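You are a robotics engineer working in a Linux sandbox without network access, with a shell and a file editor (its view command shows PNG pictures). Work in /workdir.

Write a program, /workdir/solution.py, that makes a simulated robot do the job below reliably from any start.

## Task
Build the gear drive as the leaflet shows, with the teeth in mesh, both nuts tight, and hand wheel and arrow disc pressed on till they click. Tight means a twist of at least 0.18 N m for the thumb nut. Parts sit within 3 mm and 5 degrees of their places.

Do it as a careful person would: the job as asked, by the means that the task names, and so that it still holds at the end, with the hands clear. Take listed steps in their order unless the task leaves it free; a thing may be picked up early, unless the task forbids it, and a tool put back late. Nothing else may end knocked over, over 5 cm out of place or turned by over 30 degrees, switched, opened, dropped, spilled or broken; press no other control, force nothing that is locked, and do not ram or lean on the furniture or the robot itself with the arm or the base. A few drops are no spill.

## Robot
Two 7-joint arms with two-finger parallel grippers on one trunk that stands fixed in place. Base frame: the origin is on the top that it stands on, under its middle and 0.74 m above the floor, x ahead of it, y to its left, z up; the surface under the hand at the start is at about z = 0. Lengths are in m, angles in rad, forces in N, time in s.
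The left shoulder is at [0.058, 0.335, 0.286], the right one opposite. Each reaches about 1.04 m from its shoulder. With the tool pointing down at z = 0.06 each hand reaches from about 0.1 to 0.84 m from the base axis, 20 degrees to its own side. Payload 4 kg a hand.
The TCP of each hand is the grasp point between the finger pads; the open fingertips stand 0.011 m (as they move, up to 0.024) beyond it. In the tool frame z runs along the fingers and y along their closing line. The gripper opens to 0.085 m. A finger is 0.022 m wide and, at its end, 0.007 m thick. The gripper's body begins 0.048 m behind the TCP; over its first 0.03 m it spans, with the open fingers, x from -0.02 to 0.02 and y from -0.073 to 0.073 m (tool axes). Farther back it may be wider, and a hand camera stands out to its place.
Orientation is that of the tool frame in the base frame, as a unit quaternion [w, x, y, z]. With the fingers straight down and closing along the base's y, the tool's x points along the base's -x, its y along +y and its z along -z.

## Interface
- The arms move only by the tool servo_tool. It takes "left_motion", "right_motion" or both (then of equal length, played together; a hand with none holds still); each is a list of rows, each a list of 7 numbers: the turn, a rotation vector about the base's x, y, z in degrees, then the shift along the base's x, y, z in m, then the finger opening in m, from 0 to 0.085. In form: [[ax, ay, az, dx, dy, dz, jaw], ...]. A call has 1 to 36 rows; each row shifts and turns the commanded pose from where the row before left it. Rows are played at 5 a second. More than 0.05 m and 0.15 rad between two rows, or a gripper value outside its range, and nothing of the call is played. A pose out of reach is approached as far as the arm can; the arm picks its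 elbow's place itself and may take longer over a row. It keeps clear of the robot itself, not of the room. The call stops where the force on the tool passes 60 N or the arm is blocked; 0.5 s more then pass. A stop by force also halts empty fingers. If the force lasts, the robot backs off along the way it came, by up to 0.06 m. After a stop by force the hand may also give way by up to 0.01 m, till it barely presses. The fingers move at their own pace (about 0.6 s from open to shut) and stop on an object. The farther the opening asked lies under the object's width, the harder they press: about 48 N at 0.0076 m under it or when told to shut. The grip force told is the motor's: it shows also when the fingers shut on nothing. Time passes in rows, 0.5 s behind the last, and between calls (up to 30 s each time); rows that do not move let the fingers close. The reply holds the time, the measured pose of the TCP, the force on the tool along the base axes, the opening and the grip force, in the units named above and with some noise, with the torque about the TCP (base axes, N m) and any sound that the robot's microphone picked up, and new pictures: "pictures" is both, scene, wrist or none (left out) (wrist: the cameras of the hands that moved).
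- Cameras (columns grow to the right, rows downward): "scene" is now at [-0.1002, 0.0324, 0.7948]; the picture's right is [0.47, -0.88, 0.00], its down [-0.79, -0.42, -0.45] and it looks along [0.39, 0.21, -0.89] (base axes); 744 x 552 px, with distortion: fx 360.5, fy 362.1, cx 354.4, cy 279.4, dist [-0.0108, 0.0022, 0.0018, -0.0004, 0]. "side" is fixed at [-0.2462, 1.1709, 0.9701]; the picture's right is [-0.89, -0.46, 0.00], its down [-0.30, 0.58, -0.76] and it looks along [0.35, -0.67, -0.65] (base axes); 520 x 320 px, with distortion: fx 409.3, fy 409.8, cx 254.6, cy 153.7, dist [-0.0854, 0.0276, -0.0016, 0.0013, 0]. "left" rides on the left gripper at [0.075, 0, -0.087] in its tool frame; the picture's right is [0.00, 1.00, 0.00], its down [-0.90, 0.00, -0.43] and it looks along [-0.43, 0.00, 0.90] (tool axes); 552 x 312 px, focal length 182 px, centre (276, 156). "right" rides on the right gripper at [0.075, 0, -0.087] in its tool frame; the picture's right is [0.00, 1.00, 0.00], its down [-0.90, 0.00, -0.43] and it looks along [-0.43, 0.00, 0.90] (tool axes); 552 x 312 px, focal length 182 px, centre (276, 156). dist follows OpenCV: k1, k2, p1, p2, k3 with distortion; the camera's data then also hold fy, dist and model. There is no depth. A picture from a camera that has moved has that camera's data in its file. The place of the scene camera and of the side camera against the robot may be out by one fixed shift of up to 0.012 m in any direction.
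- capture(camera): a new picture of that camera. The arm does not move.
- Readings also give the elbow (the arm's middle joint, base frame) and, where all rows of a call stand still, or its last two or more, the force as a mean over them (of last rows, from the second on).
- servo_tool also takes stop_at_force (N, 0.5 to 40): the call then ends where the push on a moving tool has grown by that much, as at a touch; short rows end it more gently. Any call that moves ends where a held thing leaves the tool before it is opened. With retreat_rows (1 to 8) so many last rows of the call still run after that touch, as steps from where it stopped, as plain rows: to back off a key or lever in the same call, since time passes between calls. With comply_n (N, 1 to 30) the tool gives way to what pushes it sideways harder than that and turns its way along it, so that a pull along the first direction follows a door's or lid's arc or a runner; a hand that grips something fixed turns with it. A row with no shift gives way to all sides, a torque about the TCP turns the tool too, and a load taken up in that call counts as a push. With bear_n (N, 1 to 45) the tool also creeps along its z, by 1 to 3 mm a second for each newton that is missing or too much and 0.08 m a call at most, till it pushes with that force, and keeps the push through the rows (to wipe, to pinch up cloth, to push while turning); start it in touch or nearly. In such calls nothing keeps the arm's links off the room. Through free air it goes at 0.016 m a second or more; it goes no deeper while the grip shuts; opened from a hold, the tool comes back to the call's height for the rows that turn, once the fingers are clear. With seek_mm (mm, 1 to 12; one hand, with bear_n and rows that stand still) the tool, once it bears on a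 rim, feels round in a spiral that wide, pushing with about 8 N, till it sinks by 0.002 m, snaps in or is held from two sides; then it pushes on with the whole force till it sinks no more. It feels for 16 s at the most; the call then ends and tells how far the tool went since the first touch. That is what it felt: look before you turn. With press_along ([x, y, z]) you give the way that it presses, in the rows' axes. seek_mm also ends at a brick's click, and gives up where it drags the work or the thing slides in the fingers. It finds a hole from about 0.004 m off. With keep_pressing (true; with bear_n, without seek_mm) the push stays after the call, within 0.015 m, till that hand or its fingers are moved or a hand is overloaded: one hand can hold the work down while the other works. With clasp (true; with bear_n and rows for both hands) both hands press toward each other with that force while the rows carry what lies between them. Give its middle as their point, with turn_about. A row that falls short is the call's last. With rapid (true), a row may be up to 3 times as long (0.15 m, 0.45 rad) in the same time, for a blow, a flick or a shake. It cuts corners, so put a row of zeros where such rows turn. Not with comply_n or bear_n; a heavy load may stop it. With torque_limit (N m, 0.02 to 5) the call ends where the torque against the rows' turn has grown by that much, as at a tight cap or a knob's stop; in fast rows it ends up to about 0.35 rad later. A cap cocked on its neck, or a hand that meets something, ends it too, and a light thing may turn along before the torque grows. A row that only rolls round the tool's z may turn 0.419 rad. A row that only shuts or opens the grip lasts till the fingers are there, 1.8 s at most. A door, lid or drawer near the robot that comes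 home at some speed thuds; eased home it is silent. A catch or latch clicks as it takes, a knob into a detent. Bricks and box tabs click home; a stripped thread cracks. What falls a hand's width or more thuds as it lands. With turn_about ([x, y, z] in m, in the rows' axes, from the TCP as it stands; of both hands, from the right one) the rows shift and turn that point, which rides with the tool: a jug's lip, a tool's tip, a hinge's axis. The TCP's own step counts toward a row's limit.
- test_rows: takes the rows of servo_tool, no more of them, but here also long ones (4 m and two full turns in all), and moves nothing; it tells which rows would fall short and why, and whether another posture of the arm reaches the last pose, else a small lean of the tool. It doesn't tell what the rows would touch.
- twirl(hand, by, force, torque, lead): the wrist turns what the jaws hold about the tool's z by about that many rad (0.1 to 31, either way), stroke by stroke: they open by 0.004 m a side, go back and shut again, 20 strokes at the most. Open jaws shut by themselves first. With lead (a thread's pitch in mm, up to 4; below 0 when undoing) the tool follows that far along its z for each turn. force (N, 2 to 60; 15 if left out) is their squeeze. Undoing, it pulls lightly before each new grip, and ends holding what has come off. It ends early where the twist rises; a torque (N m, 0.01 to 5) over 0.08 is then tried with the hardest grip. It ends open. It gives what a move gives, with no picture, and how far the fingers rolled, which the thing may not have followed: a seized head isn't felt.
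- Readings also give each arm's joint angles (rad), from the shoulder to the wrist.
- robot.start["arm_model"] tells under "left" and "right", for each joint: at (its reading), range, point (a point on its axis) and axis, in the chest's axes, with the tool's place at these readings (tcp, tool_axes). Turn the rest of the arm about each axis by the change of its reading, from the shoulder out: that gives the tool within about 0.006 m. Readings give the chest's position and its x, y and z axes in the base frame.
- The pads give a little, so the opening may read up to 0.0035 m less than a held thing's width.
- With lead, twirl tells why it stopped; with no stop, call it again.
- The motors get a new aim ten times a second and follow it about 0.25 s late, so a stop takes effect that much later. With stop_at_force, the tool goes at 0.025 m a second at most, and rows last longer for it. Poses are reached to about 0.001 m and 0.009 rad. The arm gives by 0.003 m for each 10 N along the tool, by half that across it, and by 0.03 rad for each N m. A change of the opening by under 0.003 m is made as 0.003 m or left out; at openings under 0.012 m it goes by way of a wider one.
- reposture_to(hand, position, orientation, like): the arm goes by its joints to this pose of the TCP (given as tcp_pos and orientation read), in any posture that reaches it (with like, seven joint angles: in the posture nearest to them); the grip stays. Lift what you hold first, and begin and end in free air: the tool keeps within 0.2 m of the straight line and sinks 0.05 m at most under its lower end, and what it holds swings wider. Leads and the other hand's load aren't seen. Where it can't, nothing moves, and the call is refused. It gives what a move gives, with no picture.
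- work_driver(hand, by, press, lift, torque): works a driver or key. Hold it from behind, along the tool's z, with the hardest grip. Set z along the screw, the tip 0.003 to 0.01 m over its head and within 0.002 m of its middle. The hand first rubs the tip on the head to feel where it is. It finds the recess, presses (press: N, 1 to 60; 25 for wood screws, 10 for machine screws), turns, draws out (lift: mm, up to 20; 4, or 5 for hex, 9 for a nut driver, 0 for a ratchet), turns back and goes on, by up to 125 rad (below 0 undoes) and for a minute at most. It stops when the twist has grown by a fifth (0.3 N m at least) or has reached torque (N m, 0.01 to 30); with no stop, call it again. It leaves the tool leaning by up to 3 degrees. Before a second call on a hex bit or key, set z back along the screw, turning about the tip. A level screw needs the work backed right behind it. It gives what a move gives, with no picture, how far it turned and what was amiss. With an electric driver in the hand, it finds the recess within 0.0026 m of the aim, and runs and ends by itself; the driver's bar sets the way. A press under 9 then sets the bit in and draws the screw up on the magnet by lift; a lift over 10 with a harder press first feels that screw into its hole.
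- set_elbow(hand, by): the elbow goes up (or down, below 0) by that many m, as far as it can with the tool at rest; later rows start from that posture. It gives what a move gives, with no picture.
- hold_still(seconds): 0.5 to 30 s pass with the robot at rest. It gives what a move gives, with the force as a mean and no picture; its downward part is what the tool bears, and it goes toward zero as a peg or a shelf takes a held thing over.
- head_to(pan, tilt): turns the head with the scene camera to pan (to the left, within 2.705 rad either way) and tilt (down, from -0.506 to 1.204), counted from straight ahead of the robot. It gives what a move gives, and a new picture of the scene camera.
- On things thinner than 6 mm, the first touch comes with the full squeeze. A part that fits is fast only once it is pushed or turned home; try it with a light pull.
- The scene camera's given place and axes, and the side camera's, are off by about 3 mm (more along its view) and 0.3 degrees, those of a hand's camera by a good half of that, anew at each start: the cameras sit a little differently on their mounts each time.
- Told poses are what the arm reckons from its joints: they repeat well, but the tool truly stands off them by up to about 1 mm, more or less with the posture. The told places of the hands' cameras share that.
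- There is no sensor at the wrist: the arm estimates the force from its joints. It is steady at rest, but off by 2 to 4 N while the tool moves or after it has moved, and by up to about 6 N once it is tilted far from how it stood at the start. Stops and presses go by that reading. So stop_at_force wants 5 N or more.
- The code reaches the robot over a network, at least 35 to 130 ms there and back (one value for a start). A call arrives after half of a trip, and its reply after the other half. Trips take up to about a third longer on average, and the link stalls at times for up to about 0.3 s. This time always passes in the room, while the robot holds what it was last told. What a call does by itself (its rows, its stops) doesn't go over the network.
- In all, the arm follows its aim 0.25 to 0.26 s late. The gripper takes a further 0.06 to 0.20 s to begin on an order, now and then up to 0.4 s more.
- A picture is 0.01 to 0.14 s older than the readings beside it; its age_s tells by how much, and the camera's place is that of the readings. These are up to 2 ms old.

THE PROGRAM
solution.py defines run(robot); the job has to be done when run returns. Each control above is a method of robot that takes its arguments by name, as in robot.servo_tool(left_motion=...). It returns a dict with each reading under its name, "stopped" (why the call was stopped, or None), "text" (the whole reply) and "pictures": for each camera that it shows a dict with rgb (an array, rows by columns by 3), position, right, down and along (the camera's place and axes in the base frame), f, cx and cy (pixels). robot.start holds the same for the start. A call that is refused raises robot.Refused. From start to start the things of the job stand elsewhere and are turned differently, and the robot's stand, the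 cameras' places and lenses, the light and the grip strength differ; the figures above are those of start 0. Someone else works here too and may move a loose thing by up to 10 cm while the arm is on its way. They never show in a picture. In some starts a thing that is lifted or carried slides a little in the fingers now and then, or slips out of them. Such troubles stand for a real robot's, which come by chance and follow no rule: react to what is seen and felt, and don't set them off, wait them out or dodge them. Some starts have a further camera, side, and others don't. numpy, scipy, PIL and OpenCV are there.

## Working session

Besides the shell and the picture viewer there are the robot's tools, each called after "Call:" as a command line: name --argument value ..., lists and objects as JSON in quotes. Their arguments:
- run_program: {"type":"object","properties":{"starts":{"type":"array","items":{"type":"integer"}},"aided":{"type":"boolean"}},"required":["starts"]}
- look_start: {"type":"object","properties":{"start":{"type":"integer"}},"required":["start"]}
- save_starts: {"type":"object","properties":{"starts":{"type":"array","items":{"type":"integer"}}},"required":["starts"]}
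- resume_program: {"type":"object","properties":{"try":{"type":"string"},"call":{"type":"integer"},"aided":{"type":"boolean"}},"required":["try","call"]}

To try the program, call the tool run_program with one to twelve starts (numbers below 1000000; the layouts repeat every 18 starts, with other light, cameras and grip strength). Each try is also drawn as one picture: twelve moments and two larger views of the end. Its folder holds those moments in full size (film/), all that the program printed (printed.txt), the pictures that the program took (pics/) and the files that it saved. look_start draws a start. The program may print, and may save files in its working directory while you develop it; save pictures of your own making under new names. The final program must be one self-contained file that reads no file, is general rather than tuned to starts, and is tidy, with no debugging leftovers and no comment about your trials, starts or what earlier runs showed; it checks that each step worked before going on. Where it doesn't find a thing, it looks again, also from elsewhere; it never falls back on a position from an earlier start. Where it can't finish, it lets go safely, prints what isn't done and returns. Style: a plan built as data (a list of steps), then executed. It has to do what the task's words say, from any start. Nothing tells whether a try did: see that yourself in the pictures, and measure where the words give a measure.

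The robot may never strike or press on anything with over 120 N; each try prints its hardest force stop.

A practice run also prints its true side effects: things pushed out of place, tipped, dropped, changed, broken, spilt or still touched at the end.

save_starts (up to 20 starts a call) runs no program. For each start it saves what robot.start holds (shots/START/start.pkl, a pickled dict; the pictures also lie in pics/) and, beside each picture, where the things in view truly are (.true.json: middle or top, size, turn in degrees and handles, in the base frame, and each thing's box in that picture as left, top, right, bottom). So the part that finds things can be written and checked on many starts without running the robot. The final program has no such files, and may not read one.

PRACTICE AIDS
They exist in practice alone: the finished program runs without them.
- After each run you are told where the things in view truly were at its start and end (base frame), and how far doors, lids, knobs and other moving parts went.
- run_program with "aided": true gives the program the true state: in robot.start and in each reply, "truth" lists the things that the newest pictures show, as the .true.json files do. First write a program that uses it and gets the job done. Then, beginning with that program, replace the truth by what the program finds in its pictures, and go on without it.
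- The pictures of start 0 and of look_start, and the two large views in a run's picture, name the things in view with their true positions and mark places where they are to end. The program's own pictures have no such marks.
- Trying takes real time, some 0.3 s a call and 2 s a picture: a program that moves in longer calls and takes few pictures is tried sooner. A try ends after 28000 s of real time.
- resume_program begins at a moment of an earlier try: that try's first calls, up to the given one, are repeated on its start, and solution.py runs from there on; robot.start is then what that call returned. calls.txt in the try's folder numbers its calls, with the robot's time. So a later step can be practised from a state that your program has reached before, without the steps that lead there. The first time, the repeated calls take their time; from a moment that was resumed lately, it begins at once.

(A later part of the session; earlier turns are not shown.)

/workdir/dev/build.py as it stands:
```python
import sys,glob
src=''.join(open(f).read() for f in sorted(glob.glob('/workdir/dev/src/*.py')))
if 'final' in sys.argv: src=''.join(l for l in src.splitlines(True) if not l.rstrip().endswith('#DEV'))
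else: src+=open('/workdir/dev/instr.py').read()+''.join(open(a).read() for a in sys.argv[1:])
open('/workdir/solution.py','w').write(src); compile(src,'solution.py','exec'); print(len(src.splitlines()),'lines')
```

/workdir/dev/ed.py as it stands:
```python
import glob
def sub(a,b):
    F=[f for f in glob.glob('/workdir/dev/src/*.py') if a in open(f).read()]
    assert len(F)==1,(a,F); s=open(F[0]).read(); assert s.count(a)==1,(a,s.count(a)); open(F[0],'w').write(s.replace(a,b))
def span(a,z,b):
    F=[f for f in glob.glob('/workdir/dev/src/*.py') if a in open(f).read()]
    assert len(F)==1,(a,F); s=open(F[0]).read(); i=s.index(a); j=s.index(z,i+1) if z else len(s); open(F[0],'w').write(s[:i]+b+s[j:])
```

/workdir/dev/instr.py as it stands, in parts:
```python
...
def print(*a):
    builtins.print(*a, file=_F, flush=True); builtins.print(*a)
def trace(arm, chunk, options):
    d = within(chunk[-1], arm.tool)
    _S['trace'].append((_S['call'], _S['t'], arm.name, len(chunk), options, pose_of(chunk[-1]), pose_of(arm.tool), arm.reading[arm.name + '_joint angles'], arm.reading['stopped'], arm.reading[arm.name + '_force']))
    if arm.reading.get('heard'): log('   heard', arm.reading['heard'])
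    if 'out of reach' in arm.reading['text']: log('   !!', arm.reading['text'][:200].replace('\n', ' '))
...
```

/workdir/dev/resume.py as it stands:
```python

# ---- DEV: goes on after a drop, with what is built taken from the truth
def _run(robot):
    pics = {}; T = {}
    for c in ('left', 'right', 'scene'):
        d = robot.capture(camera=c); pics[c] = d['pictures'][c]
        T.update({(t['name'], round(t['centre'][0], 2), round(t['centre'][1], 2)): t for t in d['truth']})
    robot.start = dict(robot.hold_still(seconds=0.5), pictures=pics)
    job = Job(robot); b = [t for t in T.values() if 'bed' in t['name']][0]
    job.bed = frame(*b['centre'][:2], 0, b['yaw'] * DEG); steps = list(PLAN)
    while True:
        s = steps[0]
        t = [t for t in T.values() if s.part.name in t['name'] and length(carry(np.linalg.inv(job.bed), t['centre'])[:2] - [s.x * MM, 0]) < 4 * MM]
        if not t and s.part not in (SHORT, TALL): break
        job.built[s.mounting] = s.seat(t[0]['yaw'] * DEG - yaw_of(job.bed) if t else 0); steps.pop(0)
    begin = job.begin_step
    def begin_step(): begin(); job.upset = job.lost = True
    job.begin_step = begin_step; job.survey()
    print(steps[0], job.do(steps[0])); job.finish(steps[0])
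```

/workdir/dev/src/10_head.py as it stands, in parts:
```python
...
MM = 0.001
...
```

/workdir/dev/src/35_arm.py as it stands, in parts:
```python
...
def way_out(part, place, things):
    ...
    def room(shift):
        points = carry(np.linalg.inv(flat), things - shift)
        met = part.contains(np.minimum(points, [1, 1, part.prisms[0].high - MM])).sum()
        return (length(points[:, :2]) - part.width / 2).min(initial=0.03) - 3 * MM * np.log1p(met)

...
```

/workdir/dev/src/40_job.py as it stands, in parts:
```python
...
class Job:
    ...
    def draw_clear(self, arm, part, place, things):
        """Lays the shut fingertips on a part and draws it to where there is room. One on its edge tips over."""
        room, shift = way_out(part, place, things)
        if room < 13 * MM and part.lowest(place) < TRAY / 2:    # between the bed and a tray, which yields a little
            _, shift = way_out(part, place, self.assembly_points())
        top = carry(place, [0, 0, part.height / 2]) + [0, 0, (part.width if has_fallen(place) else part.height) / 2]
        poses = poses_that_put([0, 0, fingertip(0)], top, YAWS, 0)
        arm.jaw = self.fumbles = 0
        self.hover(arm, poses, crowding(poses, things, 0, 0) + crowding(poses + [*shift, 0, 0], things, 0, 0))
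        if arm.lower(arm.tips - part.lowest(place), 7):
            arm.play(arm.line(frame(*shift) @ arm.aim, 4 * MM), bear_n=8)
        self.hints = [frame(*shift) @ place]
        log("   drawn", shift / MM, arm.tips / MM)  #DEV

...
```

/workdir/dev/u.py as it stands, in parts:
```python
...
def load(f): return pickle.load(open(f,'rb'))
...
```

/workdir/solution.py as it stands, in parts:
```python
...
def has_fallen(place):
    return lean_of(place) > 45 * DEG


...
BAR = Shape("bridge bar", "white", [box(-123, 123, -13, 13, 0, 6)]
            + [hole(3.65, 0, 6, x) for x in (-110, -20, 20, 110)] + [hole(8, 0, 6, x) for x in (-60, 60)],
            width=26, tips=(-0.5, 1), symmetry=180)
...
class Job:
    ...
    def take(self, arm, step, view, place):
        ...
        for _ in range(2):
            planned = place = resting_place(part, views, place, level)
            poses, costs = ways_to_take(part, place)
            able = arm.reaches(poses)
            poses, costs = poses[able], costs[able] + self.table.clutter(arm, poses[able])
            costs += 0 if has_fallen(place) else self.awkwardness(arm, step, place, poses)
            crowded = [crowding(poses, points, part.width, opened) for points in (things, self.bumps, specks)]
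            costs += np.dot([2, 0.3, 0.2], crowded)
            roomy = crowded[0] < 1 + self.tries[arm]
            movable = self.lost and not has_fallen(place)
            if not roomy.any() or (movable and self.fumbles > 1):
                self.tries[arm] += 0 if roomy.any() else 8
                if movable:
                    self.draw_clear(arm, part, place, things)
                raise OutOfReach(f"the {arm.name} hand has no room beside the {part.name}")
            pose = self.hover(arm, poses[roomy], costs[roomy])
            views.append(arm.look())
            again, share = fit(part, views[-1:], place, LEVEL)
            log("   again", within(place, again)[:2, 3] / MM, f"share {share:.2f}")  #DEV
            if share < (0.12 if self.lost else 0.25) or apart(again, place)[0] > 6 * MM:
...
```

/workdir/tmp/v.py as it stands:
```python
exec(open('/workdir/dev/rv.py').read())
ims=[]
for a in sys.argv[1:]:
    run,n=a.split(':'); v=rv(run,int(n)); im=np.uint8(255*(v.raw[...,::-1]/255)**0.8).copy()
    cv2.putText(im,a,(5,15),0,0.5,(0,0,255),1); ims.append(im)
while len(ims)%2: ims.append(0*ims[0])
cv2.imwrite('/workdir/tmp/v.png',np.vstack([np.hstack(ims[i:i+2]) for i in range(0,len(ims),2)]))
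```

Call:
resume_program --try "039_start336" --call 200 --aided true

```text
start 336: the program ran to its end; ended at 1178 s after 305 calls; force stops 0; side effects: none; picture: runs/041_start336/film.png
truly, at the start (base frame, m): gear drive bed middle [0.306, -0.159, 0.031], turned 7.0 degrees; red pinion middle [0.415, 0.23, 0.03], turned -90.0 degrees; yellow double gear middle [0.33, 0.15, 0.015], turned -90.0 degrees; green double gear middle [0.325, 0.232, 0.015], turned -90.0 degrees; blue gear middle [0.415, 0.152, 0.02], turned -90.0 degrees; short spacer middle [0.155, 0.124, 0.005], turned -162.0 degrees; short spacer middle [0.125, 0.222, 0.005], turned 139.0 degrees; tall spacer middle [0.081, 0.167, 0.01], turned -28.0 degrees; bridge bar middle [0.345, -0.396, 0.016], turned 0.0 degrees; thumb nut middle [0.113, -0.252, 0.008], turned 138.0 degrees; thumb nut middle [0.24, -0.293, 0.013], turned 101.0 degrees; orange hand wheel middle [0.408, -0.329, 0.02], turned 49.0 degrees; black arrow disc middle [0.324, -0.271, 0.011], turned 138.0 degrees; gear drive leaflet middle [0.599, -0.051, 0.133], turned -91.0 degrees; fittings tray middle [0.345, -0.34, 0.007], turned -90.0 degrees; gear tray middle [0.33, 0.19, 0.006], turned -90.0 degrees
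truly, at the end (base frame, m): gear drive bed middle [0.306, -0.159, 0.031], turned 7.0 degrees; red pinion middle [0.247, -0.166, 0.037], turned -156.0 degrees; yellow double gear middle [0.286, -0.162, 0.022], turned -22.0 degrees; green double gear middle [0.326, -0.156, 0.032], turned -30.0 degrees; blue gear middle [0.366, -0.152, 0.047], turned -43.0 degrees; short spacer middle [0.286, -0.162, 0.036], turned -89.0 degrees; bridge bar middle [0.356, -0.229, 0.003], turned 0.0 degrees; thumb nut middle [0.113, -0.252, 0.008], turned 138.0 degrees; thumb nut middle [0.238, -0.307, 0.013], turned 102.0 degrees; orange hand wheel middle [0.406, -0.339, 0.02], turned 50.0 degrees; black arrow disc middle [0.321, -0.285, 0.011], turned 140.0 degrees; teal t-shirt middle [0.292, 0.488, 0.044], its own corners (two of the hem, then the upper outer ends) [[0.198, 0.48, 0.003], [0.302, 0.506, 0.002], [0.211, 0.359, 0.012], [0.223, 0.547, 0.001]], the middle of its top edge [0.402, 0.456, 0.005], 12% lying open
mount the bridge bar at +0 mm: the fingers met something beside the bridge bar
mount the bridge bar at +0 mm: the fingers met something beside the bridge bar
mount the bridge bar at +0 mm: the fingers did not close on the bridge bar
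mount the bridge bar at +0 mm: the fingers met something beside the bridge bar
mount the bridge bar at +0 mm: the fingers did not close on the bridge bar
mount the bridge bar at +0 mm: the fingers did not close on the bridge bar
mount the bridge bar at +0 mm: the fingers met something beside the bridge bar
mount the bridge bar at +0 mm: the fingers did not close on the bridge bar
mount the bridge bar at +0 mm: the fingers did not close on the bridge bar
mount the bridge bar at +0 mm: the fingers met something beside the bridge bar
mount the bridge bar at +0 mm: the fingers did not close on the bridge bar
mount the bridge bar at +0 mm: the fingers did not close on the bridge bar
mount the bridge bar at +0 mm False
```

```bash
cd /workdir && grep -E "near \[\(|drawn" runs/041_start336/log.txt | grep -A1 -B1 drawn| cut -c1-80 | head -30; cat > tmp/dr.py <<'E'
import pickle, numpy as np, sys
np.set_printoptions(precision=1, suppress=True, linewidth=200)
T=pickle.load(open(f'/workdir/runs/{sys.argv[1]}/trace.pkl','rb'))
for a,t in zip(T,T[1:]):
    if 'bear_n' in t[4]: print(t[0],a[6][:3]*1e3,a[9],t[5][:3]*1e3,t[6][:3]*1e3,t[9],t[8])
E
python tmp/dr.py 041_start336
```

```text
[  425 c29 p12]    near [(0.88, 330, -225, 13)]
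[  439 c34 p12]    drawn [ -5.1 -19.3  -0. ] 5.6106864557506
[  478 c56 p18]    near [(0.87, 323, -242, 0)]
[  493 c61 p18]    drawn [11.4 16.4 -0. ] 5.888774571178853
[  499 c65 p19]    near [(0.84, 330, -230, 13)]
--
[  589 c98 p25]    near [(0.84, 337, -229, 0)]
[  601 c102 p25]    drawn [10. -0. -0.] 5.5106864557506015
[  604 c106 p26]    near [(0.94, 337, -227, 0)]
--
[  741 c140 p34]    near [(0.94, 335, -228, 0)]
[  755 c145 p34]    drawn [10. -0. -0.] 5.610730469060139
[  758 c149 p35]    near [(0.94, 346, -228, 0)]
--
[  837 c183 p41]    near [(0.89, 346, -231, 0)]
[  851 c188 p41]    drawn [ 9.5  3.  -0. ] 5.448786653087397
[  866 c194 p42]    near [(0.94, 356, -230, 0)]
--
[  986 c225 p50]    near [(0.95, 354, -231, 0)]
[ 1000 c230 p50]    drawn [19.1  6.1 -0. ] 5.364156144213518
[ 1004 c234 p51]    near [(0.81, 386, -224, 13)]
--
[ 1075 c265 p57]    near [(0.86, 368, -227, 0)]
[ 1089 c270 p57]    drawn [-20.    0.1  -0. ] 5.710633682558915
[ 1105 c277 p58]    near [(0.95, 353, -227, 0)]
34 [ 329.2 -225.6   29.8] [-0.3, 0.2, -0.9] [ 324.1 -244.9   29.8] [ 325.  -245.4   29.8] [0.1, 3.5, 7.2] None
61 [ 324.8 -243.2   29.9] [0.9, -0.3, 2.4] [ 336.2 -226.8   29.9] [ 337.9 -227.5   30.1] [0.7, -2.6, 8.6] None
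145 [ 336.6 -228.8   30. ] [0.5, 0.2, 1.6] [ 346.6 -228.8   30. ] [ 348.  -227.8   29.8] [0.4, 1.9, 7.2] None
188 [ 347.6 -230.5   29.5] [0.7, -0.4, 0.0] [ 357.1 -227.5   29.5] [ 355.6 -230.    29.7] [-2.0, 0.7, 7.2] None
230 [ 355.9 -231.2   29.5] [0.0, 0.7, -0.7] [ 375.  -225.1   29.5] [ 374.  -226.7   29.6] [-2.7, 1.9, 8.5] None
270 [ 374.2 -226.9   30.1] [1.4, 1.3, 4.4] [ 354.2 -226.8   30.1] [ 355.5 -226.8   29.9] [4.1, 1.9, 6.1] None
```

```bash
cd /workdir && python - <<'E'
import sys; sys.path.insert(0,'dev')
from ed import *
sub("if room < 13 * MM and","if room < 17 * MM and")
sub(".min(initial=0.03) - 3 * MM",".min(initial=0.04) - 3 * MM")
E
python dev/build.py dev/resume.py
```

```text
1815 lines
```

Call:
resume_program --try "039_start336" --call 200 --aided true

```text
start 336: the program ran to its end; ended at 811 s after 181 calls; force stops 0; side effects: none; picture: runs/042_start336/film.png
truly, at the start (base frame, m): gear drive bed middle [0.306, -0.159, 0.031], turned 7.0 degrees; red pinion middle [0.415, 0.23, 0.03], turned -90.0 degrees; yellow double gear middle [0.33, 0.15, 0.015], turned -90.0 degrees; green double gear middle [0.325, 0.232, 0.015], turned -90.0 degrees; blue gear middle [0.415, 0.152, 0.02], turned -90.0 degrees; short spacer middle [0.155, 0.124, 0.005], turned -162.0 degrees; short spacer middle [0.125, 0.222, 0.005], turned 139.0 degrees; tall spacer middle [0.081, 0.167, 0.01], turned -28.0 degrees; bridge bar middle [0.345, -0.396, 0.016], turned 0.0 degrees; thumb nut middle [0.113, -0.252, 0.008], turned 138.0 degrees; thumb nut middle [0.24, -0.293, 0.013], turned 101.0 degrees; orange hand wheel middle [0.408, -0.329, 0.02], turned 49.0 degrees; black arrow disc middle [0.324, -0.271, 0.011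], turned 138.0 degrees; gear drive leaflet middle [0.599, -0.051, 0.133], turned -91.0 degrees; fittings tray middle [0.345, -0.34, 0.007], turned -90.0 degrees; gear tray middle [0.33, 0.19, 0.006], turned -90.0 degrees
truly, at the end (base frame, m): gear drive bed middle [0.306, -0.159, 0.031], turned 7.0 degrees; red pinion middle [0.247, -0.166, 0.037], turned -156.0 degrees; yellow double gear middle [0.286, -0.162, 0.022], turned -22.0 degrees; green double gear middle [0.326, -0.156, 0.032], turned -30.0 degrees; blue gear middle [0.366, -0.152, 0.047], turned -43.0 degrees; bridge bar middle [0.306, -0.159, 0.046], turned 7.0 degrees; thumb nut middle [0.113, -0.252, 0.008], turned 138.0 degrees; thumb nut middle [0.235, -0.32, 0.013], turned 103.0 degrees; orange hand wheel middle [0.404, -0.348, 0.02], turned 51.0 degrees; black arrow disc middle [0.317, -0.296, 0.011], turned 141.0 degrees; teal t-shirt middle [0.292, 0.488, 0.044], its own corners (two of the hem, then the upper outer ends) [[0.198, 0.48, 0.003], [0.302, 0.506, 0.002], [0.211, 0.359, 0.012], [0.223, 0.547, 0.001]], the middle of its top edge [0.402, 0.456, 0.005], 12% lying open
mount the bridge bar at +0 mm: the fingers met something beside the bridge bar
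mount the bridge bar at +0 mm: the fingers did not close on the bridge bar
mount the bridge bar at +0 mm: the fingers met something beside the bridge bar
mount the bridge bar at +0 mm: the fingers met something beside the bridge bar
mount the bridge bar at +0 mm: the fingers did not close on the bridge bar
mount the bridge bar at +0 mm True
```

```bash
cd /workdir; grep -E "drawn|^mount|vs truth| grip " runs/042_start336/log.txt | cut -c1-100 | head -30; python tmp/dr.py 042_start336; grep -B4 -E "again" runs/042_start336/log.txt | grep -E " at |near" | cut -c1-110
```

```text
[  417 c26 p11]    vs truth [-0.4 -0.  -0.5] spin -0.5 lean 0/0 foot 0.0
[  441 c34 p12]    drawn [  1.2 -20.   -0. ] 5.4028728070521845
[  471 c53 p17]    vs truth [-0.  -0.1 -0.5] spin -0.3 lean 0/0 foot 0.0
[  496 c61 p18]    drawn [  0.1 -10.   -0. ] 5.610660061238795
[  513 c69 p20]    vs truth [0.1 0.1 0.4] spin 0.5 lean 0/0 foot 0.0
mount the bridge bar at +0 mm: the fingers met something beside the bridge bar
[  551 c84 p23]    vs truth [-0.3  0.6  0. ] spin 0.4 lean 0/0 foot 0.0
mount the bridge bar at +0 mm: the fingers did not close on the bridge bar
[  584 c100 p25]    drawn [-12. -16.  -0.] 5.580088611814759
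[  612 c111 p27]    vs truth [0.  0.1 0.3] spin 0.1 lean 0/0 foot 0.0
mount the bridge bar at +0 mm: the fingers met something beside the bridge bar
[  639 c124 p30]    vs truth [0.1 0.1 0. ] spin 0.0 lean 0/0 foot 0.0
mount the bridge bar at +0 mm: the fingers met something beside the bridge bar
[  735 c141 p34]    drawn [-0.7 20.  -0. ] 5.468258064200735
[  751 c149 p36]    vs truth [-0.6 -0.2  0.5] spin 0.0 lean 0/0 foot 0.0
mount the bridge bar at +0 mm: the fingers did not close on the bridge bar
[  789 c165 p39]    vs truth [-0.5  0.4  0.5] spin 0.2 lean 0/0 foot 0.0
[  794 c169 p40]    grip [-14.6   0.   23.6] [-14.1   0.   24. ] w 0.0259
[  800 c174 p41]    grip check [-0.  -0.   0.2] 0.0 w 0.0259 share 0.80 slid [-0.  -0.   0.3] 0.80
[  800 c174 p41]    vs truth [ 0.1 -0.2  0.1] spin 0.5 lean 1/0 foot 0.071
[  806 c179 p42]    vs truth [0.7 0.3 0.1] spin 0.1 lean 0/0 foot 0.043
mount the bridge bar at +0 mm True
34 [ 329.3 -225.2   29.8] [0.0, 1.5, -1.2] [ 330.5 -245.2   29.8] [ 331.4 -245.7   29.6] [0.0, 3.8, 8.3] None
61 [ 330.8 -245.1   29.7] [0.7, -0.5, 2.3] [ 330.9 -255.1   29.7] [ 331.4 -253.7   29.8] [1.6, 5.8, 5.8] None
100 [ 331.7 -240.8   29.6] [-1.3, 0.2, 0.3] [ 319.7 -256.8   29.6] [ 320.4 -256.4   29.8] [1.2, 4.3, 7.0] None
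141 [ 321.  -254.1   29.9] [-0.3, -0.8, 0.1] [ 320.3 -234.1   29.9] [ 320.7 -237.7   29.7] [-0.1, -1.5, 6.0] None
[  501 c64 p18]    at right [ 331.  -187.3  138.3] [90.3  0. ] cost 0.37 room 0.035
[  501 c65 p19]    near [(0.91, 330, -245, 0)]
[  513 c68 p19]    at right [ 361.  -246.6   59. ] [180.5   0. ] cost 7.28 room 0.035
[  540 c79 p21]    at left [ 310.4 -311.2  137.4] [612.5   0. ] cost 1.17 room 0.035
[  540 c80 p22]    near [(0.88, 330, -246, 0)]
[  551 c83 p22]    at left [ 285.5 -246.5   58.6] [180.4   0. ] cost 6.86 room 0.035
[  600 c106 p25]    at right [ 317.6 -324.   138. ] [269.3   0. ] cost 0.55 room 0.035
[  600 c107 p26]    near [(0.92, 319, -253, 0)]
[  612 c110 p26]    at right [ 350.6 -252.6   59.3] [182.1   0. ] cost 7.87 room 0.035
[  627 c119 p28]    at right [ 323.1 -322.1  137.5] [272.2   0. ] cost 0.14 room 0.035
[  627 c120 p29]    near [(0.84, 321, -254, 0)]
[  639 c123 p29]    at right [ 350.7 -252.4   59.3] [182.1   0. ] cost 7.21 room 0.035
[  740 c144 p34]    at left [ 321.7 -301.1  138. ] [271.9   0. ] cost 0.37 room 0.035
[  740 c145 p35]    near [(0.87, 316, -236, 13)]
[  751 c148 p35]    at left [ 334.9 -236.1   59.4] [183.   0.] cost 1.78 room 0.035
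[  778 c160 p37]    at right [ 323.6 -306.7  137.5] [273.2   0. ] cost 0.14 room 0.035
[  778 c161 p38]    near [(0.85, 314, -239, 13)]
[  789 c164 p38]    at right [ 335.1 -237.5   59.6] [183.1   0. ] cost 1.02 room 0.035
```

```bash
cd /workdir && python - <<'E'
import sys; sys.path.insert(0,'dev')
from ed import *
sub("""            roomy = crowded[0] < 1 + self.tries[arm]
            movable = self.lost and not has_fallen(place)
""","""            movable = self.lost and not has_fallen(place)
            roomy = crowded[0] < 1 + self.tries[arm] / (8 if movable and part is BAR else 1)
""")
E
sed -i 's/^_D = {.left.: 4}/_D = {"left": 3}/' dev/dropbar.py && python dev/build.py dev/dropbar.py && grep -n '^_D' solution.py
```

```text
1825 lines
1800:_D = {"left": 3}
```

Call:
run_program --starts '[324,328,331,337,340,341,345,347]' --aided true

```text
start 324: the program ran to its end; ended at 1940 s after 725 calls; force stops 0; side effects: none; picture: runs/043_start324/film.png
truly, at the start (base frame, m): gear drive bed middle [0.303, 0.323, 0.031], turned -154.0 degrees; red pinion middle [0.415, 0.58, 0.03], turned -90.0 degrees; yellow double gear middle [0.33, 0.5, 0.015], turned -90.0 degrees; green double gear middle [0.325, 0.582, 0.015], turned -90.0 degrees; blue gear middle [0.415, 0.502, 0.02], turned -90.0 degrees; short spacer middle [0.154, 0.49, 0.005], turned 146.0 degrees; short spacer middle [0.138, 0.541, 0.005], turned 74.0 degrees; tall spacer middle [0.22, 0.602, 0.015], turned 107.0 degrees; bridge bar middle [0.345, -0.046, 0.016], turned 0.0 degrees; thumb nut middle [0.125, -0.029, 0.008], turned -85.0 degrees; thumb nut middle [0.116, 0.079, 0.008], turned -99.0 degrees; orange hand wheel middle [0.453, 0.075, 0.02],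 turned -157.0 degrees; black arrow disc middle [0.35, 0.022, 0.011], turned 0.0 degrees; fittings tray middle [0.345, 0.01, 0.007], turned -90.0 degrees; gear tray middle [0.33, 0.54, 0.006], turned -90.0 degrees; teal t-shirt middle [0.292, 0.838, 0.044], its own corners (two of the hem, then the upper outer ends) [[0.198, 0.83, 0.003], [0.302, 0.856, 0.002], [0.211, 0.709, 0.012], [0.223, 0.897, 0.001]], the middle of its top edge [0.402, 0.806, 0.005], 12% lying open
truly, at the end (base frame, m): gear drive bed middle [0.304, 0.323, 0.031], turned -154.0 degrees; red pinion middle [0.358, 0.349, 0.037], turned 75.0 degrees; yellow double gear middle [0.321, 0.331, 0.022], turned -6.0 degrees; green double gear middle [0.286, 0.314, 0.032], turned 172.0 degrees; blue gear middle [0.249, 0.297, 0.047], turned 8.0 degrees; short spacer middle [0.321, 0.331, 0.036], turned -41.0 degrees; short spacer middle [0.285, 0.314, 0.017], turned -32.0 degrees; tall spacer middle [0.25, 0.296, 0.022], turned 115.0 degrees; bridge bar middle [0.317, 0.408, 0.027], turned -72.0 degrees; thumb nut middle [0.125, -0.029, 0.008], turned -85.0 degrees; thumb nut middle [0.116, 0.079, 0.008], turned -99.0 degrees; orange hand wheel middle [0.453, 0.075, 0.02], turned -157.0 degrees; black arrow disc middle [0.35, 0.022, 0.011], turned 0.0 degrees; teal t-shirt middle [0.292, 0.838, 0.044], its own corners (two of the hem, then the upper outer ends) [[0.198, 0.83, 0.003], [0.302, 0.856, 0.002], [0.211, 0.709, 0.012], [0.223, 0.897, 0.001]], the middle of its top edge [0.402, 0.806, 0.005], 12% lying open; gear tray middle [0.33, 0.54, 0.006], turned -90.0 degrees
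mount the bridge bar at +0 mm: practice drop
mount the bridge bar at +0 mm: practice drop
mount the bridge bar at +0 mm: practice drop
mount the bridge bar at +0 mm: the fingers did not close on the bridge bar
mount the bridge bar at +0 mm: the fingers did not close on the bridge bar
mount the bridge bar at +0 mm: the bridge bar stood on its edge
mount the bridge bar at +0 mm: the bridge bar stood on its edge
mount the bridge bar at +0 mm: the fingers did not close on the bridge bar
mount the bridge bar at +0 mm: the fingers did not close on the bridge bar
mount the bridge bar at +0 mm: the bridge bar stood on its edge
mount the bridge bar at +0 mm: the fingers did not close on the bridge bar
mount the bridge bar at +0 mm: the fingers met something beside the bridge bar
mount the bridge bar at +0 mm: the fingers met something beside the bridge bar
mount the bridge bar at +0 mm: the fingers met something beside the bridge bar
mount the bridge bar at +0 mm: the fingers did not close on the bridge bar
mount the bridge bar at +0 mm: the fingers did not close on the bridge bar
mount the bridge bar at +0 mm: the bridge bar stood on its edge
mount the bridge bar at +0 mm: the bridge bar stood on its edge
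mount the bridge bar at +0 mm: the bridge bar stood on its edge
mount the bridge bar at +0 mm: the fingers did not close on the bridge bar
False

start 328: the program ran to its end; ended at 681 s after 330 calls; force stops 0; side effects: none; picture: runs/043_start328/film.png
truly, at the start (base frame, m): gear drive bed middle [0.284, 0.111, 0.031], turned -38.0 degrees; red pinion middle [0.415, 0.38, 0.03], turned -90.0 degrees; yellow double gear middle [0.33, 0.3, 0.015], turned -90.0 degrees; green double gear middle [0.325, 0.382, 0.015], turned -90.0 degrees; blue gear middle [0.415, 0.302, 0.02], turned -90.0 degrees; short spacer middle [0.195, 0.354, 0.005], turned 65.0 degrees; short spacer middle [0.245, 0.34, 0.01], turned -90.0 degrees; tall spacer middle [0.174, 0.271, 0.01], turned 36.0 degrees; bridge bar middle [0.345, -0.246, 0.016], turned 0.0 degrees; thumb nut middle [0.163, -0.119, 0.008], turned -116.0 degrees; thumb nut middle [0.223, -0.179, 0.013], turned 31.0 degrees; orange hand wheel middle [0.385, -0.156, 0.02], turned -46.0 degrees; black arrow disc middle [0.304, -0.189, 0.011], turned -169.0 degrees; gear drive leaflet middle [0.598, 0.075, 0.133], turned -90.0 degrees; gear tray middle [0.33, 0.34, 0.006], turned -90.0 degrees; teal t-shirt middle [0.292, 0.638, 0.044], its own corners (two of the hem, then the upper outer ends) [[0.198, 0.63, 0.003], [0.302, 0.656, 0.002], [0.211, 0.509, 0.012], [0.223, 0.697, 0.001]], the middle of its top edge [0.402, 0.606, 0.005], 12% lying open
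truly, at the end (base frame, m): gear drive bed middle [0.284, 0.111, 0.031], turned -38.0 degrees; red pinion middle [0.237, 0.148, 0.037], turned 178.0 degrees; yellow double gear middle [0.269, 0.123, 0.022], turned -77.0 degrees; green double gear middle [0.3, 0.099, 0.032], turned -50.0 degrees; blue gear middle [0.332, 0.074, 0.047], turned -85.0 degrees; short spacer middle [0.269, 0.124, 0.036], turned 27.0 degrees; short spacer middle [0.3, 0.099, 0.017], turned -92.0 degrees; tall spacer middle [0.332, 0.074, 0.022], turned 34.0 degrees; bridge bar middle [0.284, 0.111, 0.046], turned -38.0 degrees; thumb nut middle [0.163, -0.119, 0.008], turned -116.0 degrees; thumb nut middle [0.223, -0.179, 0.013], turned 31.0 degrees; orange hand wheel middle [0.385, -0.156, 0.02], turned -46.0 degrees; black arrow disc middle [0.304, -0.189, 0.011], turned -169.0 degrees; teal t-shirt middle [0.292, 0.638, 0.044], its own corners (two of the hem, then the upper outer ends) [[0.198, 0.63, 0.003], [0.302, 0.656, 0.002], [0.211, 0.509, 0.012], [0.223, 0.697, 0.001]], the middle of its top edge [0.402, 0.606, 0.005], 12% lying open
mount the short spacer at -20 mm: the fingers met something beside the short spacer
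mount the bridge bar at +0 mm: practice drop
mount the bridge bar at +0 mm: practice drop
mount the bridge bar at +0 mm: the right arm was stopped on its way (stopped in row 5 (right hand): the held thing left the tool; the commanded pose is now the measured one)
mount the bridge bar at +0 mm: the left arm was stopped on its way (stopped in row 6 (left hand): the held thing left the tool; the commanded pose is now the measured one)
mount the bridge bar at +0 mm: practice drop
True

start 331: the program ran to its end; ended at 1403 s after 550 calls; force stops 0; side effects: none; picture: runs/043_start331/film.png
truly, at the start (base frame, m): gear drive bed middle [0.253, 0.032, 0.031], turned -174.0 degrees; red pinion middle [0.365, 0.28, 0.03], turned -90.0 degrees; yellow double gear middle [0.28, 0.2, 0.015], turned -90.0 degrees; green double gear middle [0.275, 0.282, 0.015], turned -90.0 degrees; blue gear middle [0.365, 0.202, 0.02], turned -90.0 degrees; short spacer middle [0.142, 0.276, 0.005], turned -31.0 degrees; short spacer middle [0.028, 0.203, 0.005], turned -151.0 degrees; tall spacer middle [0.181, 0.215, 0.015], turned 31.0 degrees; bridge bar middle [0.295, -0.346, 0.016], turned 0.0 degrees; thumb nut middle [0.055, -0.22, 0.008], turned 81.0 degrees; thumb nut middle [0.185, -0.261, 0.013], turned 94.0 degrees; orange hand wheel middle [0.39, -0.275, 0.02], turned 113.0 degrees; black arrow disc middle [0.301, -0.286, 0.011], turned -54.0 degrees; gear drive leaflet middle [0.529, 0.031, 0.133], turned -90.0 degrees; gear tray middle [0.28, 0.24, 0.006], turned -90.0 degrees; fittings tray middle [0.295, -0.29, 0.007], turned -90.0 degrees
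truly, at the end (base frame, m): 
mount the bridge bar at +0 mm: practice drop
mount the bridge bar at +0 mm: the right arm was stopped on its way (stopped in row 5 (right hand): the held thing left the tool; the commanded pose is now the measured one)
mount the bridge bar at +0 mm: practice drop
mount the bridge bar at +0 mm: the fingers met something beside the bridge bar
mount the bridge bar at +0 mm: the fingers met something beside the bridge bar
mount the bridge bar at +0 mm: the fingers met something beside the bridge bar
mount the bridge bar at +0 mm: the fingers met something beside the bridge bar
mount the bridge bar at +0 mm: the fingers met something beside the bridge bar
mount the bridge bar at +0 mm: the fingers met something beside the bridge bar
mount the bridge bar at +0 mm: the fingers met something beside the bridge bar
mount the bridge bar at +0 mm: the fingers met something beside the bridge bar
mount the bridge bar at +0 mm: the fingers met something beside the bridge bar
mount the bridge bar at +0 mm: the fingers met something beside the bridge bar
mount the bridge bar at +0 mm: the fingers met something beside the bridge bar
mount the bridge bar at +0 mm: the fingers met something beside the bridge bar
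mount the bridge bar at +0 mm: the fingers met something beside the bridge bar
mount the bridge bar at +0 mm: the fingers met something beside the bridge bar
mount the bridge bar at +0 mm: the fingers met something beside the bridge bar
mount the bridge bar at +0 mm: the fingers met something beside the bridge bar
mount the bridge bar at +0 mm: the fingers met something beside the bridge bar
False

start 337: the program ran to its end; ended at 584 s after 309 calls; force stops 0; side effects: none; picture: runs/043_start337/film.png
truly, at the start (base frame, m): gear drive bed middle [0.303, -0.161, 0.031], turned -13.0 degrees; red pinion middle [0.415, 0.18, 0.03], turned -90.0 degrees; yellow double gear middle [0.33, 0.1, 0.015], turned -90.0 degrees; green double gear middle [0.325, 0.182, 0.015], turned -90.0 degrees; blue gear middle [0.415, 0.102, 0.02], turned -90.0 degrees; short spacer middle [0.173, 0.177, 0.005], turned -66.0 degrees; short spacer middle [0.235, 0.235, 0.005], turned -11.0 degrees; tall spacer middle [0.111, 0.19, 0.01], turned -175.0 degrees; bridge bar middle [0.332, -0.431, 0.016], turned 1.0 degrees; thumb nut middle [0.21, -0.334, 0.013], turned -159.0 degrees; thumb nut middle [0.148, -0.392, 0.008], turned 68.0 degrees; orange hand wheel middle [0.407, -0.369, 0.02], turned -137.0 degrees; black arrow disc middle [0.329, -0.36, 0.011], turned -147.0 degrees; gear drive leaflet middle [0.588, -0.124, 0.133], turned -89.0 degrees; fittings tray middle [0.331, -0.375, 0.007], turned -89.0 degrees; gear tray middle [0.33, 0.14, 0.006], turned -90.0 degrees
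truly, at the end (base frame, m): gear drive bed middle [0.303, -0.161, 0.031], turned -13.0 degrees; red pinion middle [0.245, -0.147, 0.037], turned -85.0 degrees; yellow double gear middle [0.283, -0.157, 0.022], turned -41.0 degrees; green double gear middle [0.323, -0.165, 0.032], turned -32.0 degrees; blue gear middle [0.361, -0.174, 0.047], turned -74.0 degrees; short spacer middle [0.323, -0.165, 0.017], turned -133.0 degrees; short spacer middle [0.283, -0.156, 0.036], turned 67.0 degrees; tall spacer middle [0.362, -0.174, 0.022], turned -171.0 degrees; bridge bar middle [0.304, -0.161, 0.046], turned -13.0 degrees; thumb nut middle [0.21, -0.334, 0.013], turned -159.0 degrees; thumb nut middle [0.148, -0.392, 0.008], turned 68.0 degrees; orange hand wheel middle [0.407, -0.369, 0.02], turned -137.0 degrees; black arrow disc middle [0.329, -0.36, 0.011], turned -147.0 degrees; teal t-shirt middle [0.292, 0.438, 0.044], its own corners (two of the hem, then the upper outer ends) [[0.198, 0.43, 0.003], [0.302, 0.456, 0.002], [0.211, 0.309, 0.012], [0.223, 0.497, 0.001]], the middle of its top edge [0.402, 0.406, 0.005], 12% lying open
mount the tall spacer at +60 mm: the tall spacer is not where it was
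mount the bridge bar at +0 mm: practice drop
mount the bridge bar at +0 mm: practice drop
mount the bridge bar at +0 mm: practice drop
True

start 340: the program ran to its end; ended at 664 s after 339 calls; force stops 0; side effects: none; picture: runs/043_start340/film.png
truly, at the start (base frame, m): gear drive bed middle [0.317, 0.247, 0.031], turned -61.0 degrees; red pinion middle [0.633, 0.4, 0.03], turned -135.0 degrees; yellow double gear middle [0.516, 0.403, 0.015], turned -135.0 degrees; green double gear middle [0.571, 0.465, 0.015], turned -135.0 degrees; blue gear middle [0.578, 0.344, 0.02], turned -135.0 degrees; short spacer middle [0.496, 0.541, 0.01], turned -35.0 degrees; short spacer middle [0.336, 0.538, 0.005], turned -140.0 degrees; tall spacer middle [0.348, 0.619, 0.01], turned -176.0 degrees; bridge bar middle [0.141, 0.006, 0.016], turned -45.0 degrees; thumb nut middle [0.06, 0.192, 0.008], turned 125.0 degrees; thumb nut middle [0.158, 0.164, 0.013], turned 18.0 degrees; orange hand wheel middle [0.262, 0.014, 0.02], turned -135.0 degrees; black arrow disc middle [0.171, 0.085, 0.011], turned -50.0 degrees; gear drive leaflet middle [0.548, 0.06, 0.133], turned -135.0 degrees; fittings tray middle [0.18, 0.046, 0.007], turned -135.0 degrees; gear tray middle [0.544, 0.431, 0.006], turned -135.0 degrees
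truly, at the end (base frame, m): gear drive bed middle [0.317, 0.247, 0.031], turned -61.0 degrees; red pinion middle [0.289, 0.3, 0.037], turned -139.0 degrees; yellow double gear middle [0.308, 0.264, 0.022], turned -69.0 degrees; green double gear middle [0.327, 0.229, 0.032], turned -75.0 degrees; blue gear middle [0.347, 0.195, 0.047], turned -123.0 degrees; short spacer middle [0.308, 0.264, 0.036], turned -60.0 degrees; short spacer middle [0.327, 0.23, 0.017], turned 158.0 degrees; tall spacer middle [0.346, 0.195, 0.022], turned 177.0 degrees; bridge bar middle [0.318, 0.247, 0.046], turned 119.0 degrees; thumb nut middle [0.06, 0.192, 0.008], turned 125.0 degrees; thumb nut middle [0.158, 0.164, 0.013], turned 18.0 degrees; orange hand wheel middle [0.262, 0.014, 0.02], turned -135.0 degrees; black arrow disc middle [0.171, 0.085, 0.011], turned -50.0 degrees
mount the bridge bar at +0 mm: practice drop
mount the bridge bar at +0 mm: practice drop
mount the bridge bar at +0 mm: practice drop
True

start 341: the program ran to its end; ended at 551 s after 280 calls; force stops 0; side effects: none; picture: runs/043_start341/film.png
truly, at the start (base frame, m): gear drive bed middle [0.296, -0.16, 0.031], turned 161.0 degrees; red pinion middle [0.415, 0.18, 0.03], turned -90.0 degrees; yellow double gear middle [0.33, 0.1, 0.015], turned -90.0 degrees; green double gear middle [0.325, 0.182, 0.015], turned -90.0 degrees; blue gear middle [0.415, 0.102, 0.02], turned -90.0 degrees; short spacer middle [0.231, 0.236, 0.005], turned 159.0 degrees; short spacer middle [0.136, 0.136, 0.005], turned 88.0 degrees; tall spacer middle [0.099, 0.106, 0.01], turned 143.0 degrees; bridge bar middle [0.345, -0.446, 0.016], turned 0.0 degrees; thumb nut middle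 [0.152, -0.31, 0.008], turned 146.0 degrees; thumb nut middle [0.127, -0.392, 0.008], turned 146.0 degrees; orange hand wheel middle [0.457, -0.376, 0.02], turned -146.0 degrees; black arrow disc middle [0.322, -0.344, 0.011], turned 77.0 degrees; gear drive leaflet middle [0.595, -0.12, 0.133], turned -90.0 degrees; fittings tray middle [0.345, -0.39, 0.007], turned -90.0 degrees; gear tray middle [0.33, 0.14, 0.006], turned -90.0 degrees
truly, at the end (base frame, m): gear drive bed middle [0.296, -0.16, 0.031], turned 160.0 degrees; red pinion middle [0.353, -0.18, 0.037], turned -90.0 degrees; yellow double gear middle [0.315, -0.166, 0.022], turned -49.0 degrees; green double gear middle [0.277, -0.153, 0.032], turned -37.0 degrees; blue gear middle [0.239, -0.139, 0.047], turned -81.0 degrees; short spacer middle [0.314, -0.166, 0.036], turned -130.0 degrees; short spacer middle [0.277, -0.153, 0.017], turned 15.0 degrees; tall spacer middle [0.239, -0.139, 0.022], turned 143.0 degrees; bridge bar middle [0.296, -0.159, 0.046], turned -20.0 degrees; thumb nut middle [0.152, -0.31, 0.008], turned 146.0 degrees; thumb nut middle [0.127, -0.392, 0.008], turned 146.0 degrees; orange hand wheel middle [0.457, -0.376, 0.02], turned -146.0 degrees; black arrow disc middle [0.323, -0.343, 0.011], turned 77.0 degrees; teal t-shirt middle [0.292, 0.438, 0.044], its own corners (two of the hem, then the upper outer ends) [[0.198, 0.43, 0.003], [0.302, 0.456, 0.002], [0.211, 0.309, 0.012], [0.223, 0.497, 0.001]], the middle of its top edge [0.402, 0.406, 0.005], 12% lying open; fittings tray middle [0.345, -0.39, 0.007], turned -90.0 degrees
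mount the bridge bar at +0 mm: practice drop
mount the bridge bar at +0 mm: practice drop
mount the bridge bar at +0 mm: practice drop
True

start 345: the program ran to its end; ended at 648 s after 308 calls; force stops 0; side effects: none; picture: runs/043_start345/film.png
truly, at the start (base frame, m): gear drive bed middle [0.247, 0.044, 0.031], turned -171.0 degrees; red pinion middle [0.415, 0.28, 0.03], turned -90.0 degrees; yellow double gear middle [0.33, 0.2, 0.015], turned -90.0 degrees; green double gear middle [0.325, 0.282, 0.015], turned -90.0 degrees; blue gear middle [0.415, 0.202, 0.02], turned -90.0 degrees; short spacer middle [0.158, 0.168, 0.005], turned 147.0 degrees; short spacer middle [0.235, 0.211, 0.01], turned 39.0 degrees; tall spacer middle [0.127, 0.238, 0.01], turned -151.0 degrees; bridge bar middle [0.345, -0.346, 0.016], turned 0.0 degrees; thumb nut middle [0.09, -0.208, 0.008], turned 119.0 degrees; thumb nut middle [0.194, -0.204, 0.01], turned 78.0 degrees; orange hand wheel middle [0.417, -0.275, 0.02], turned 69.0 degrees; black arrow disc middle [0.32, -0.221, 0.011], turned -113.0 degrees; gear tray middle [0.33, 0.24, 0.006], turned -90.0 degrees; gear drive leaflet middle [0.59, 0.046, 0.133], turned -91.0 degrees; fittings tray middle [0.345, -0.29, 0.007], turned -90.0 degrees
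truly, at the end (base frame, m): gear drive bed middle [0.247, 0.044, 0.031], turned -171.0 degrees; red pinion middle [0.306, 0.053, 0.037], turned -82.0 degrees; yellow double gear middle [0.267, 0.046, 0.022], turned -27.0 degrees; green double gear middle [0.227, 0.041, 0.032], turned -150.0 degrees; blue gear middle [0.188, 0.035, 0.047], turned -40.0 degrees; short spacer middle [0.227, 0.041, 0.017], turned 65.0 degrees; short spacer middle [0.267, 0.047, 0.036], turned 66.0 degrees; tall spacer middle [0.188, 0.035, 0.022], turned -143.0 degrees; bridge bar middle [0.247, 0.044, 0.046], turned 9.0 degrees; thumb nut middle [0.09, -0.208, 0.008], turned 119.0 degrees; thumb nut middle [0.194, -0.204, 0.01], turned 78.0 degrees; orange hand wheel middle [0.417, -0.275, 0.02], turned 69.0 degrees; black arrow disc middle [0.32, -0.221, 0.011], turned -113.0 degrees; teal t-shirt middle [0.292, 0.538, 0.044], its own corners (two of the hem, then the upper outer ends) [[0.198, 0.53, 0.003], [0.302, 0.556, 0.002], [0.211, 0.409, 0.012], [0.223, 0.597, 0.001]], the middle of its top edge [0.402, 0.506, 0.005], 12% lying open
mount the short spacer at +20 mm: the short spacer is not where it was
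mount the bridge bar at +0 mm: practice drop
mount the bridge bar at +0 mm: the bridge bar stood on its edge
mount the bridge bar at +0 mm: practice drop
mount the bridge bar at +0 mm: the bridge bar stood on its edge
mount the bridge bar at +0 mm: practice drop
True

start 347: the program ran to its end; ended at 618 s after 299 calls; force stops 0; side effects: none; picture: runs/043_start347/film.png
truly, at the start (base frame, m): gear drive bed middle [0.264, 0.044, 0.031], turned -170.0 degrees; red pinion middle [0.415, 0.28, 0.03], turned -90.0 degrees; yellow double gear middle [0.33, 0.2, 0.015], turned -90.0 degrees; green double gear middle [0.325, 0.282, 0.015], turned -90.0 degrees; blue gear middle [0.415, 0.202, 0.02], turned -90.0 degrees; short spacer middle [0.196, 0.204, 0.005], turned -15.0 degrees; short spacer middle [0.113, 0.222, 0.005], turned -145.0 degrees; tall spacer middle [0.159, 0.193, 0.01], turned -89.0 degrees; bridge bar middle [0.345, -0.346, 0.016], turned 0.0 degrees; thumb nut middle [0.229, -0.222, 0.013], turned -54.0 degrees; thumb nut middle [0.143, -0.338, 0.008], turned -99.0 degrees; orange hand wheel middle [0.443, -0.224, 0.02], turned -60.0 degrees; black arrow disc middle [0.299, -0.22, 0.011], turned -41.0 degrees; gear drive leaflet middle [0.602, -0.055, 0.133], turned -91.0 degrees; gear tray middle [0.33, 0.24, 0.006], turned -90.0 degrees; fittings tray middle [0.345, -0.29, 0.007], turned -90.0 degrees
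truly, at the end (base frame, m): gear drive bed middle [0.264, 0.044, 0.031], turned -170.0 degrees; red pinion middle [0.323, 0.055, 0.037], turned -91.0 degrees; yellow double gear middle [0.284, 0.048, 0.022], turned -126.0 degrees; green double gear middle [0.245, 0.041, 0.032], turned -141.0 degrees; blue gear middle [0.205, 0.034, 0.047], turned -42.0 degrees; short spacer middle [0.284, 0.048, 0.036], turned -4.0 degrees; short spacer middle [0.245, 0.041, 0.017], turned 154.0 degrees; tall spacer middle [0.205, 0.034, 0.022], turned -96.0 degrees; bridge bar middle [0.264, 0.045, 0.046], turned 10.0 degrees; thumb nut middle [0.229, -0.222, 0.013], turned -54.0 degrees; thumb nut middle [0.143, -0.338, 0.008], turned -99.0 degrees; orange hand wheel middle [0.443, -0.224, 0.02], turned -60.0 degrees; black arrow disc middle [0.299, -0.22, 0.011], turned -41.0 degrees; teal t-shirt middle [0.292, 0.538, 0.044], its own corners (two of the hem, then the upper outer ends) [[0.198, 0.53, 0.003], [0.302, 0.556, 0.002], [0.211, 0.409, 0.012], [0.223, 0.597, 0.001]], the middle of its top edge [0.402, 0.506, 0.005], 12% lying open
mount the bridge bar at +0 mm: practice drop
mount the bridge bar at +0 mm: practice drop
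mount the bridge bar at +0 mm: the bridge bar stood on its edge
mount the bridge bar at +0 mm: practice drop
True
```

```bash
cd /workdir && for s in 331 324; do echo == $s; tac runs/043_start$s/log.txt | awk '{print} /#### DROP/{exit}' | tac | grep -E "####|^mount|near \[\(|drawn|vs truth|resting" | cut -c1-110 | sed 's/mount the bridge bar at +0 mm//' | head -24; done; grep again runs/043_start331/log.txt | tail -1;  grep again runs/043_start324/log.txt | tail -1
```

```text
== 331
[  438 c236 p61] #### DROP [ 12.6 442.  114.8] roll -26
: practice drop
[  468 c250 p64]    near [(0.89, 291, -412, 0)]
[  468 c250 p64]    resting level 0.0 flat 0.84 free 0.85 lean 0.3 [-0.1 -0.   0.1]
[  479 c253 p65]    near [(0.89, 290, -412, 0)]
[  479 c253 p65]    resting level 0.0 flat 0.86 free 0.86 lean 0.3 [ 0.1  0.  -0.1]
[  491 c257 p66]    resting level 0.0 flat 0.83 free 0.83 lean 0.4 [ 0.  0. -0.]
: the fingers met something beside the bridge bar
[  565 c268 p70]    near [(0.87, 291, -410, 0)]
[  565 c268 p70]    resting level 0.0 flat 0.86 free 0.86 lean 0.5 [-0. -0.  0.]
[  577 c272 p71]    resting level 0.0 flat 0.84 free 0.84 lean 0.9 [-0.  -0.1 -0. ]
: the fingers met something beside the bridge bar
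[  604 c285 p73]    near [(0.89, 291, -412, 0)]
[  604 c285 p73]    resting level 0.0 flat 0.86 free 0.86 lean 1.1 [ 0.   0.1 -0.1]
[  615 c288 p74]    near [(0.89, 291, -412, 0)]
[  615 c288 p74]    resting level 0.0 flat 0.85 free 0.85 lean 1.0 [-0.  -0.1 -0. ]
[  627 c292 p75]    resting level 0.0 flat 0.78 free 0.79 lean 3.3 [ 0.1  0.3 -0.1]
: the fingers met something beside the bridge bar
[  656 c305 p77]    near [(0.88, 290, -411, 0)]
[  656 c305 p77]    resting level 0.0 flat 0.86 free 0.87 lean 0.6 [ 0.1  0.  -0.1]
[  668 c309 p78]    resting level 0.0 flat 0.84 free 0.84 lean 0.5 [-0.  0. -0.]
: the fingers met something beside the bridge bar
[  696 c322 p80]    near [(0.89, 291, -412, 0)]
[  696 c322 p80]    resting level 0.0 flat 0.86 free 0.87 lean 0.7 [ 0.   0.1 -0.1]
== 324
[  458 c248 p63] #### DROP [-11.4  -2.2 117.9] roll 44
[  461 c251 p64] #### lies [325. 360.  30.] tilt 42 [0.011, 0.05]
: practice drop
[  468 c255 p65]    near [(0.84, 342, 343, 0), (0.46, 328, 344, 13)]
[  476 c258 p66]    near [(0.81, 331, 348, 13)]
[  476 c258 p66]    resting level 0.010937635027319662 flat 0.35 free 0.86 lean 41.8 [ 0.8 -2.7 16.6]
[  490 c263 p66]    drawn [-0.7 20.  -0. ] 37.88440666545382
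[  493 c267 p67]    near [(0.81, 334, 353, 13)]
[  493 c267 p67]    resting level 0.008050370793183822 flat 0.37 free 0.86 lean 35.8 [-1.3 -0.3 18. ]
[  504 c271 p68]    resting level 0.008050370793183822 flat 0.29 free 0.83 lean 35.9 [-1.1 -0.4 17.6]
[  504 c271 p68]    vs truth [ 0.5  0.  -0.5] spin -2.0 lean 36/36 foot 0.008
: the fingers did not close on the bridge bar
[  587 c286 p73]    near [(0.58, 333, 346, 0), (0.5, 321, 360, 26)]
[  587 c286 p73]    resting level 0.013000000000000001 flat 0.36 free 0.37 lean 2.0 [0.1 0.1 1. ]
[  598 c290 p74]    resting level 0.013000000000000001 flat 0.29 free 0.29 lean 11.3 [ 0.6 -0.3 -2.6]
[  598 c290 p74]    vs truth [ -0.1 -15.5 -16.1] spin -0.4 lean 0/70 foot 0.009
: the fingers did not close on the bridge bar
[  618 c300 p75]    near [(0.65, 336, 354, 26), (0.58, 345, 355, 0)]
[  626 c303 p76]    near [(0.73, 352, 354, 0)]
[  689 c315 p81]    near [(0.95, 328, 360, 13)]
[  703 c321 p81]    drawn [ 8.6  5.1 -0. ] 45.74155001570193
: the bridge bar stood on its edge
[  718 c328 p82]    near [(0.79, 348, 355, 0), (0.42, 348, 360, 13)]
[  726 c331 p83]    near [(0.69, 320, 384, 13), (0.46, 338, 361, 13)]
[ 1393 c545 p130]    again [ 0.3 -0.1] share 0.82
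[ 1929 c719 p151]    again [-0.5 -0.2] share 0.81
```

```bash
cd /workdir && python tmp/v.py 043_start331:64 043_start331:66 043_start324:67 043_start324:151; sed -n '/c250 p64/,/c257 p66/p' runs/043_start331/log.txt | cut -c1-150; grep -E "^mount|drawn|vs truth" runs/043_start324/log.txt | tail -24 | sed 's/mount the bridge bar at +0 mm//' | cut -c1-100
```

```text
[  468 c250 p64]    near [(0.89, 291, -412, 0)]
[  468 c250 p64]    resting level 0.0 flat 0.84 free 0.85 lean 0.3 [-0.1 -0.   0.1]
[  468 c250 p64]    another way
[  479 c252 p64]    at right [ 292.5 -344.6  137.7] [808.9   0. ] cost 0.60 room 0.035
[  479 c253 p65]    near [(0.89, 290, -412, 0)]
[  479 c253 p65]    resting level 0.0 flat 0.86 free 0.86 lean 0.3 [ 0.1  0.  -0.1]
[  491 c256 p65]    at right [ 321.3 -413.    58.4] [178.9   0. ] cost 5.41 room 0.035
[  491 c257 p66]    again [-0.3  0. ] share 0.84
[ 1166 c483 p110]    drawn [-10.3  17.1  -0. ] 34.689648483705724
[ 1218 c500 p113]    vs truth [ 0.   0.1 -0.8] spin -1.2 lean 33/34 foot 0.007
: the fingers did not close on the bridge bar
[ 1271 c520 p116]    vs truth [-0.6 -0.4 -0.8] spin -1.1 lean 36/36 foot 0.007
: the fingers met something beside the bridge bar
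[ 1361 c536 p120]    drawn [-9.3 17.7 -0. ] 32.981619051068556
[ 1412 c553 p123]    vs truth [-0.1 -0.2 -0.5] spin -1.6 lean 34/34 foot 0.007
: the fingers met something beside the bridge bar
[ 1464 c572 p126]    vs truth [-0.3 -0.4 -1.2] spin -1.7 lean 35/35 foot 0.007
: the fingers met something beside the bridge bar
[ 1520 c592 p128]    drawn [-8.7 18.  -0. ] 32.783012193472686
[ 1579 c609 p131]    vs truth [-0.6 -0.1 -0.2] spin -1.6 lean 34/34 foot 0.006
: the fingers did not close on the bridge bar
[ 1642 c633 p134]    drawn [-7.9 18.4 -0. ] 33.19968283580018
[ 1656 c641 p136]    vs truth [ 0.  -0.8 -0.6] spin -1.8 lean 33/34 foot 0.006
: the fingers did not close on the bridge bar
[ 1744 c658 p140]    drawn [18.4  7.9 -0. ] 41.79729083530645
: the bridge bar stood on its edge
[ 1842 c684 p146]    drawn [19.7  3.2 -0. ] 39.40386935987899
: the bridge bar stood on its edge
[ 1887 c702 p148]    drawn [-19.6  -3.9  -0. ] 40.86393131878453
: the bridge bar stood on its edge
[ 1929 c719 p151]    vs truth [-0.3 -0.3  0.1] spin -2.5 lean 40/40 foot 0.005
: the fingers did not close on the bridge bar
```

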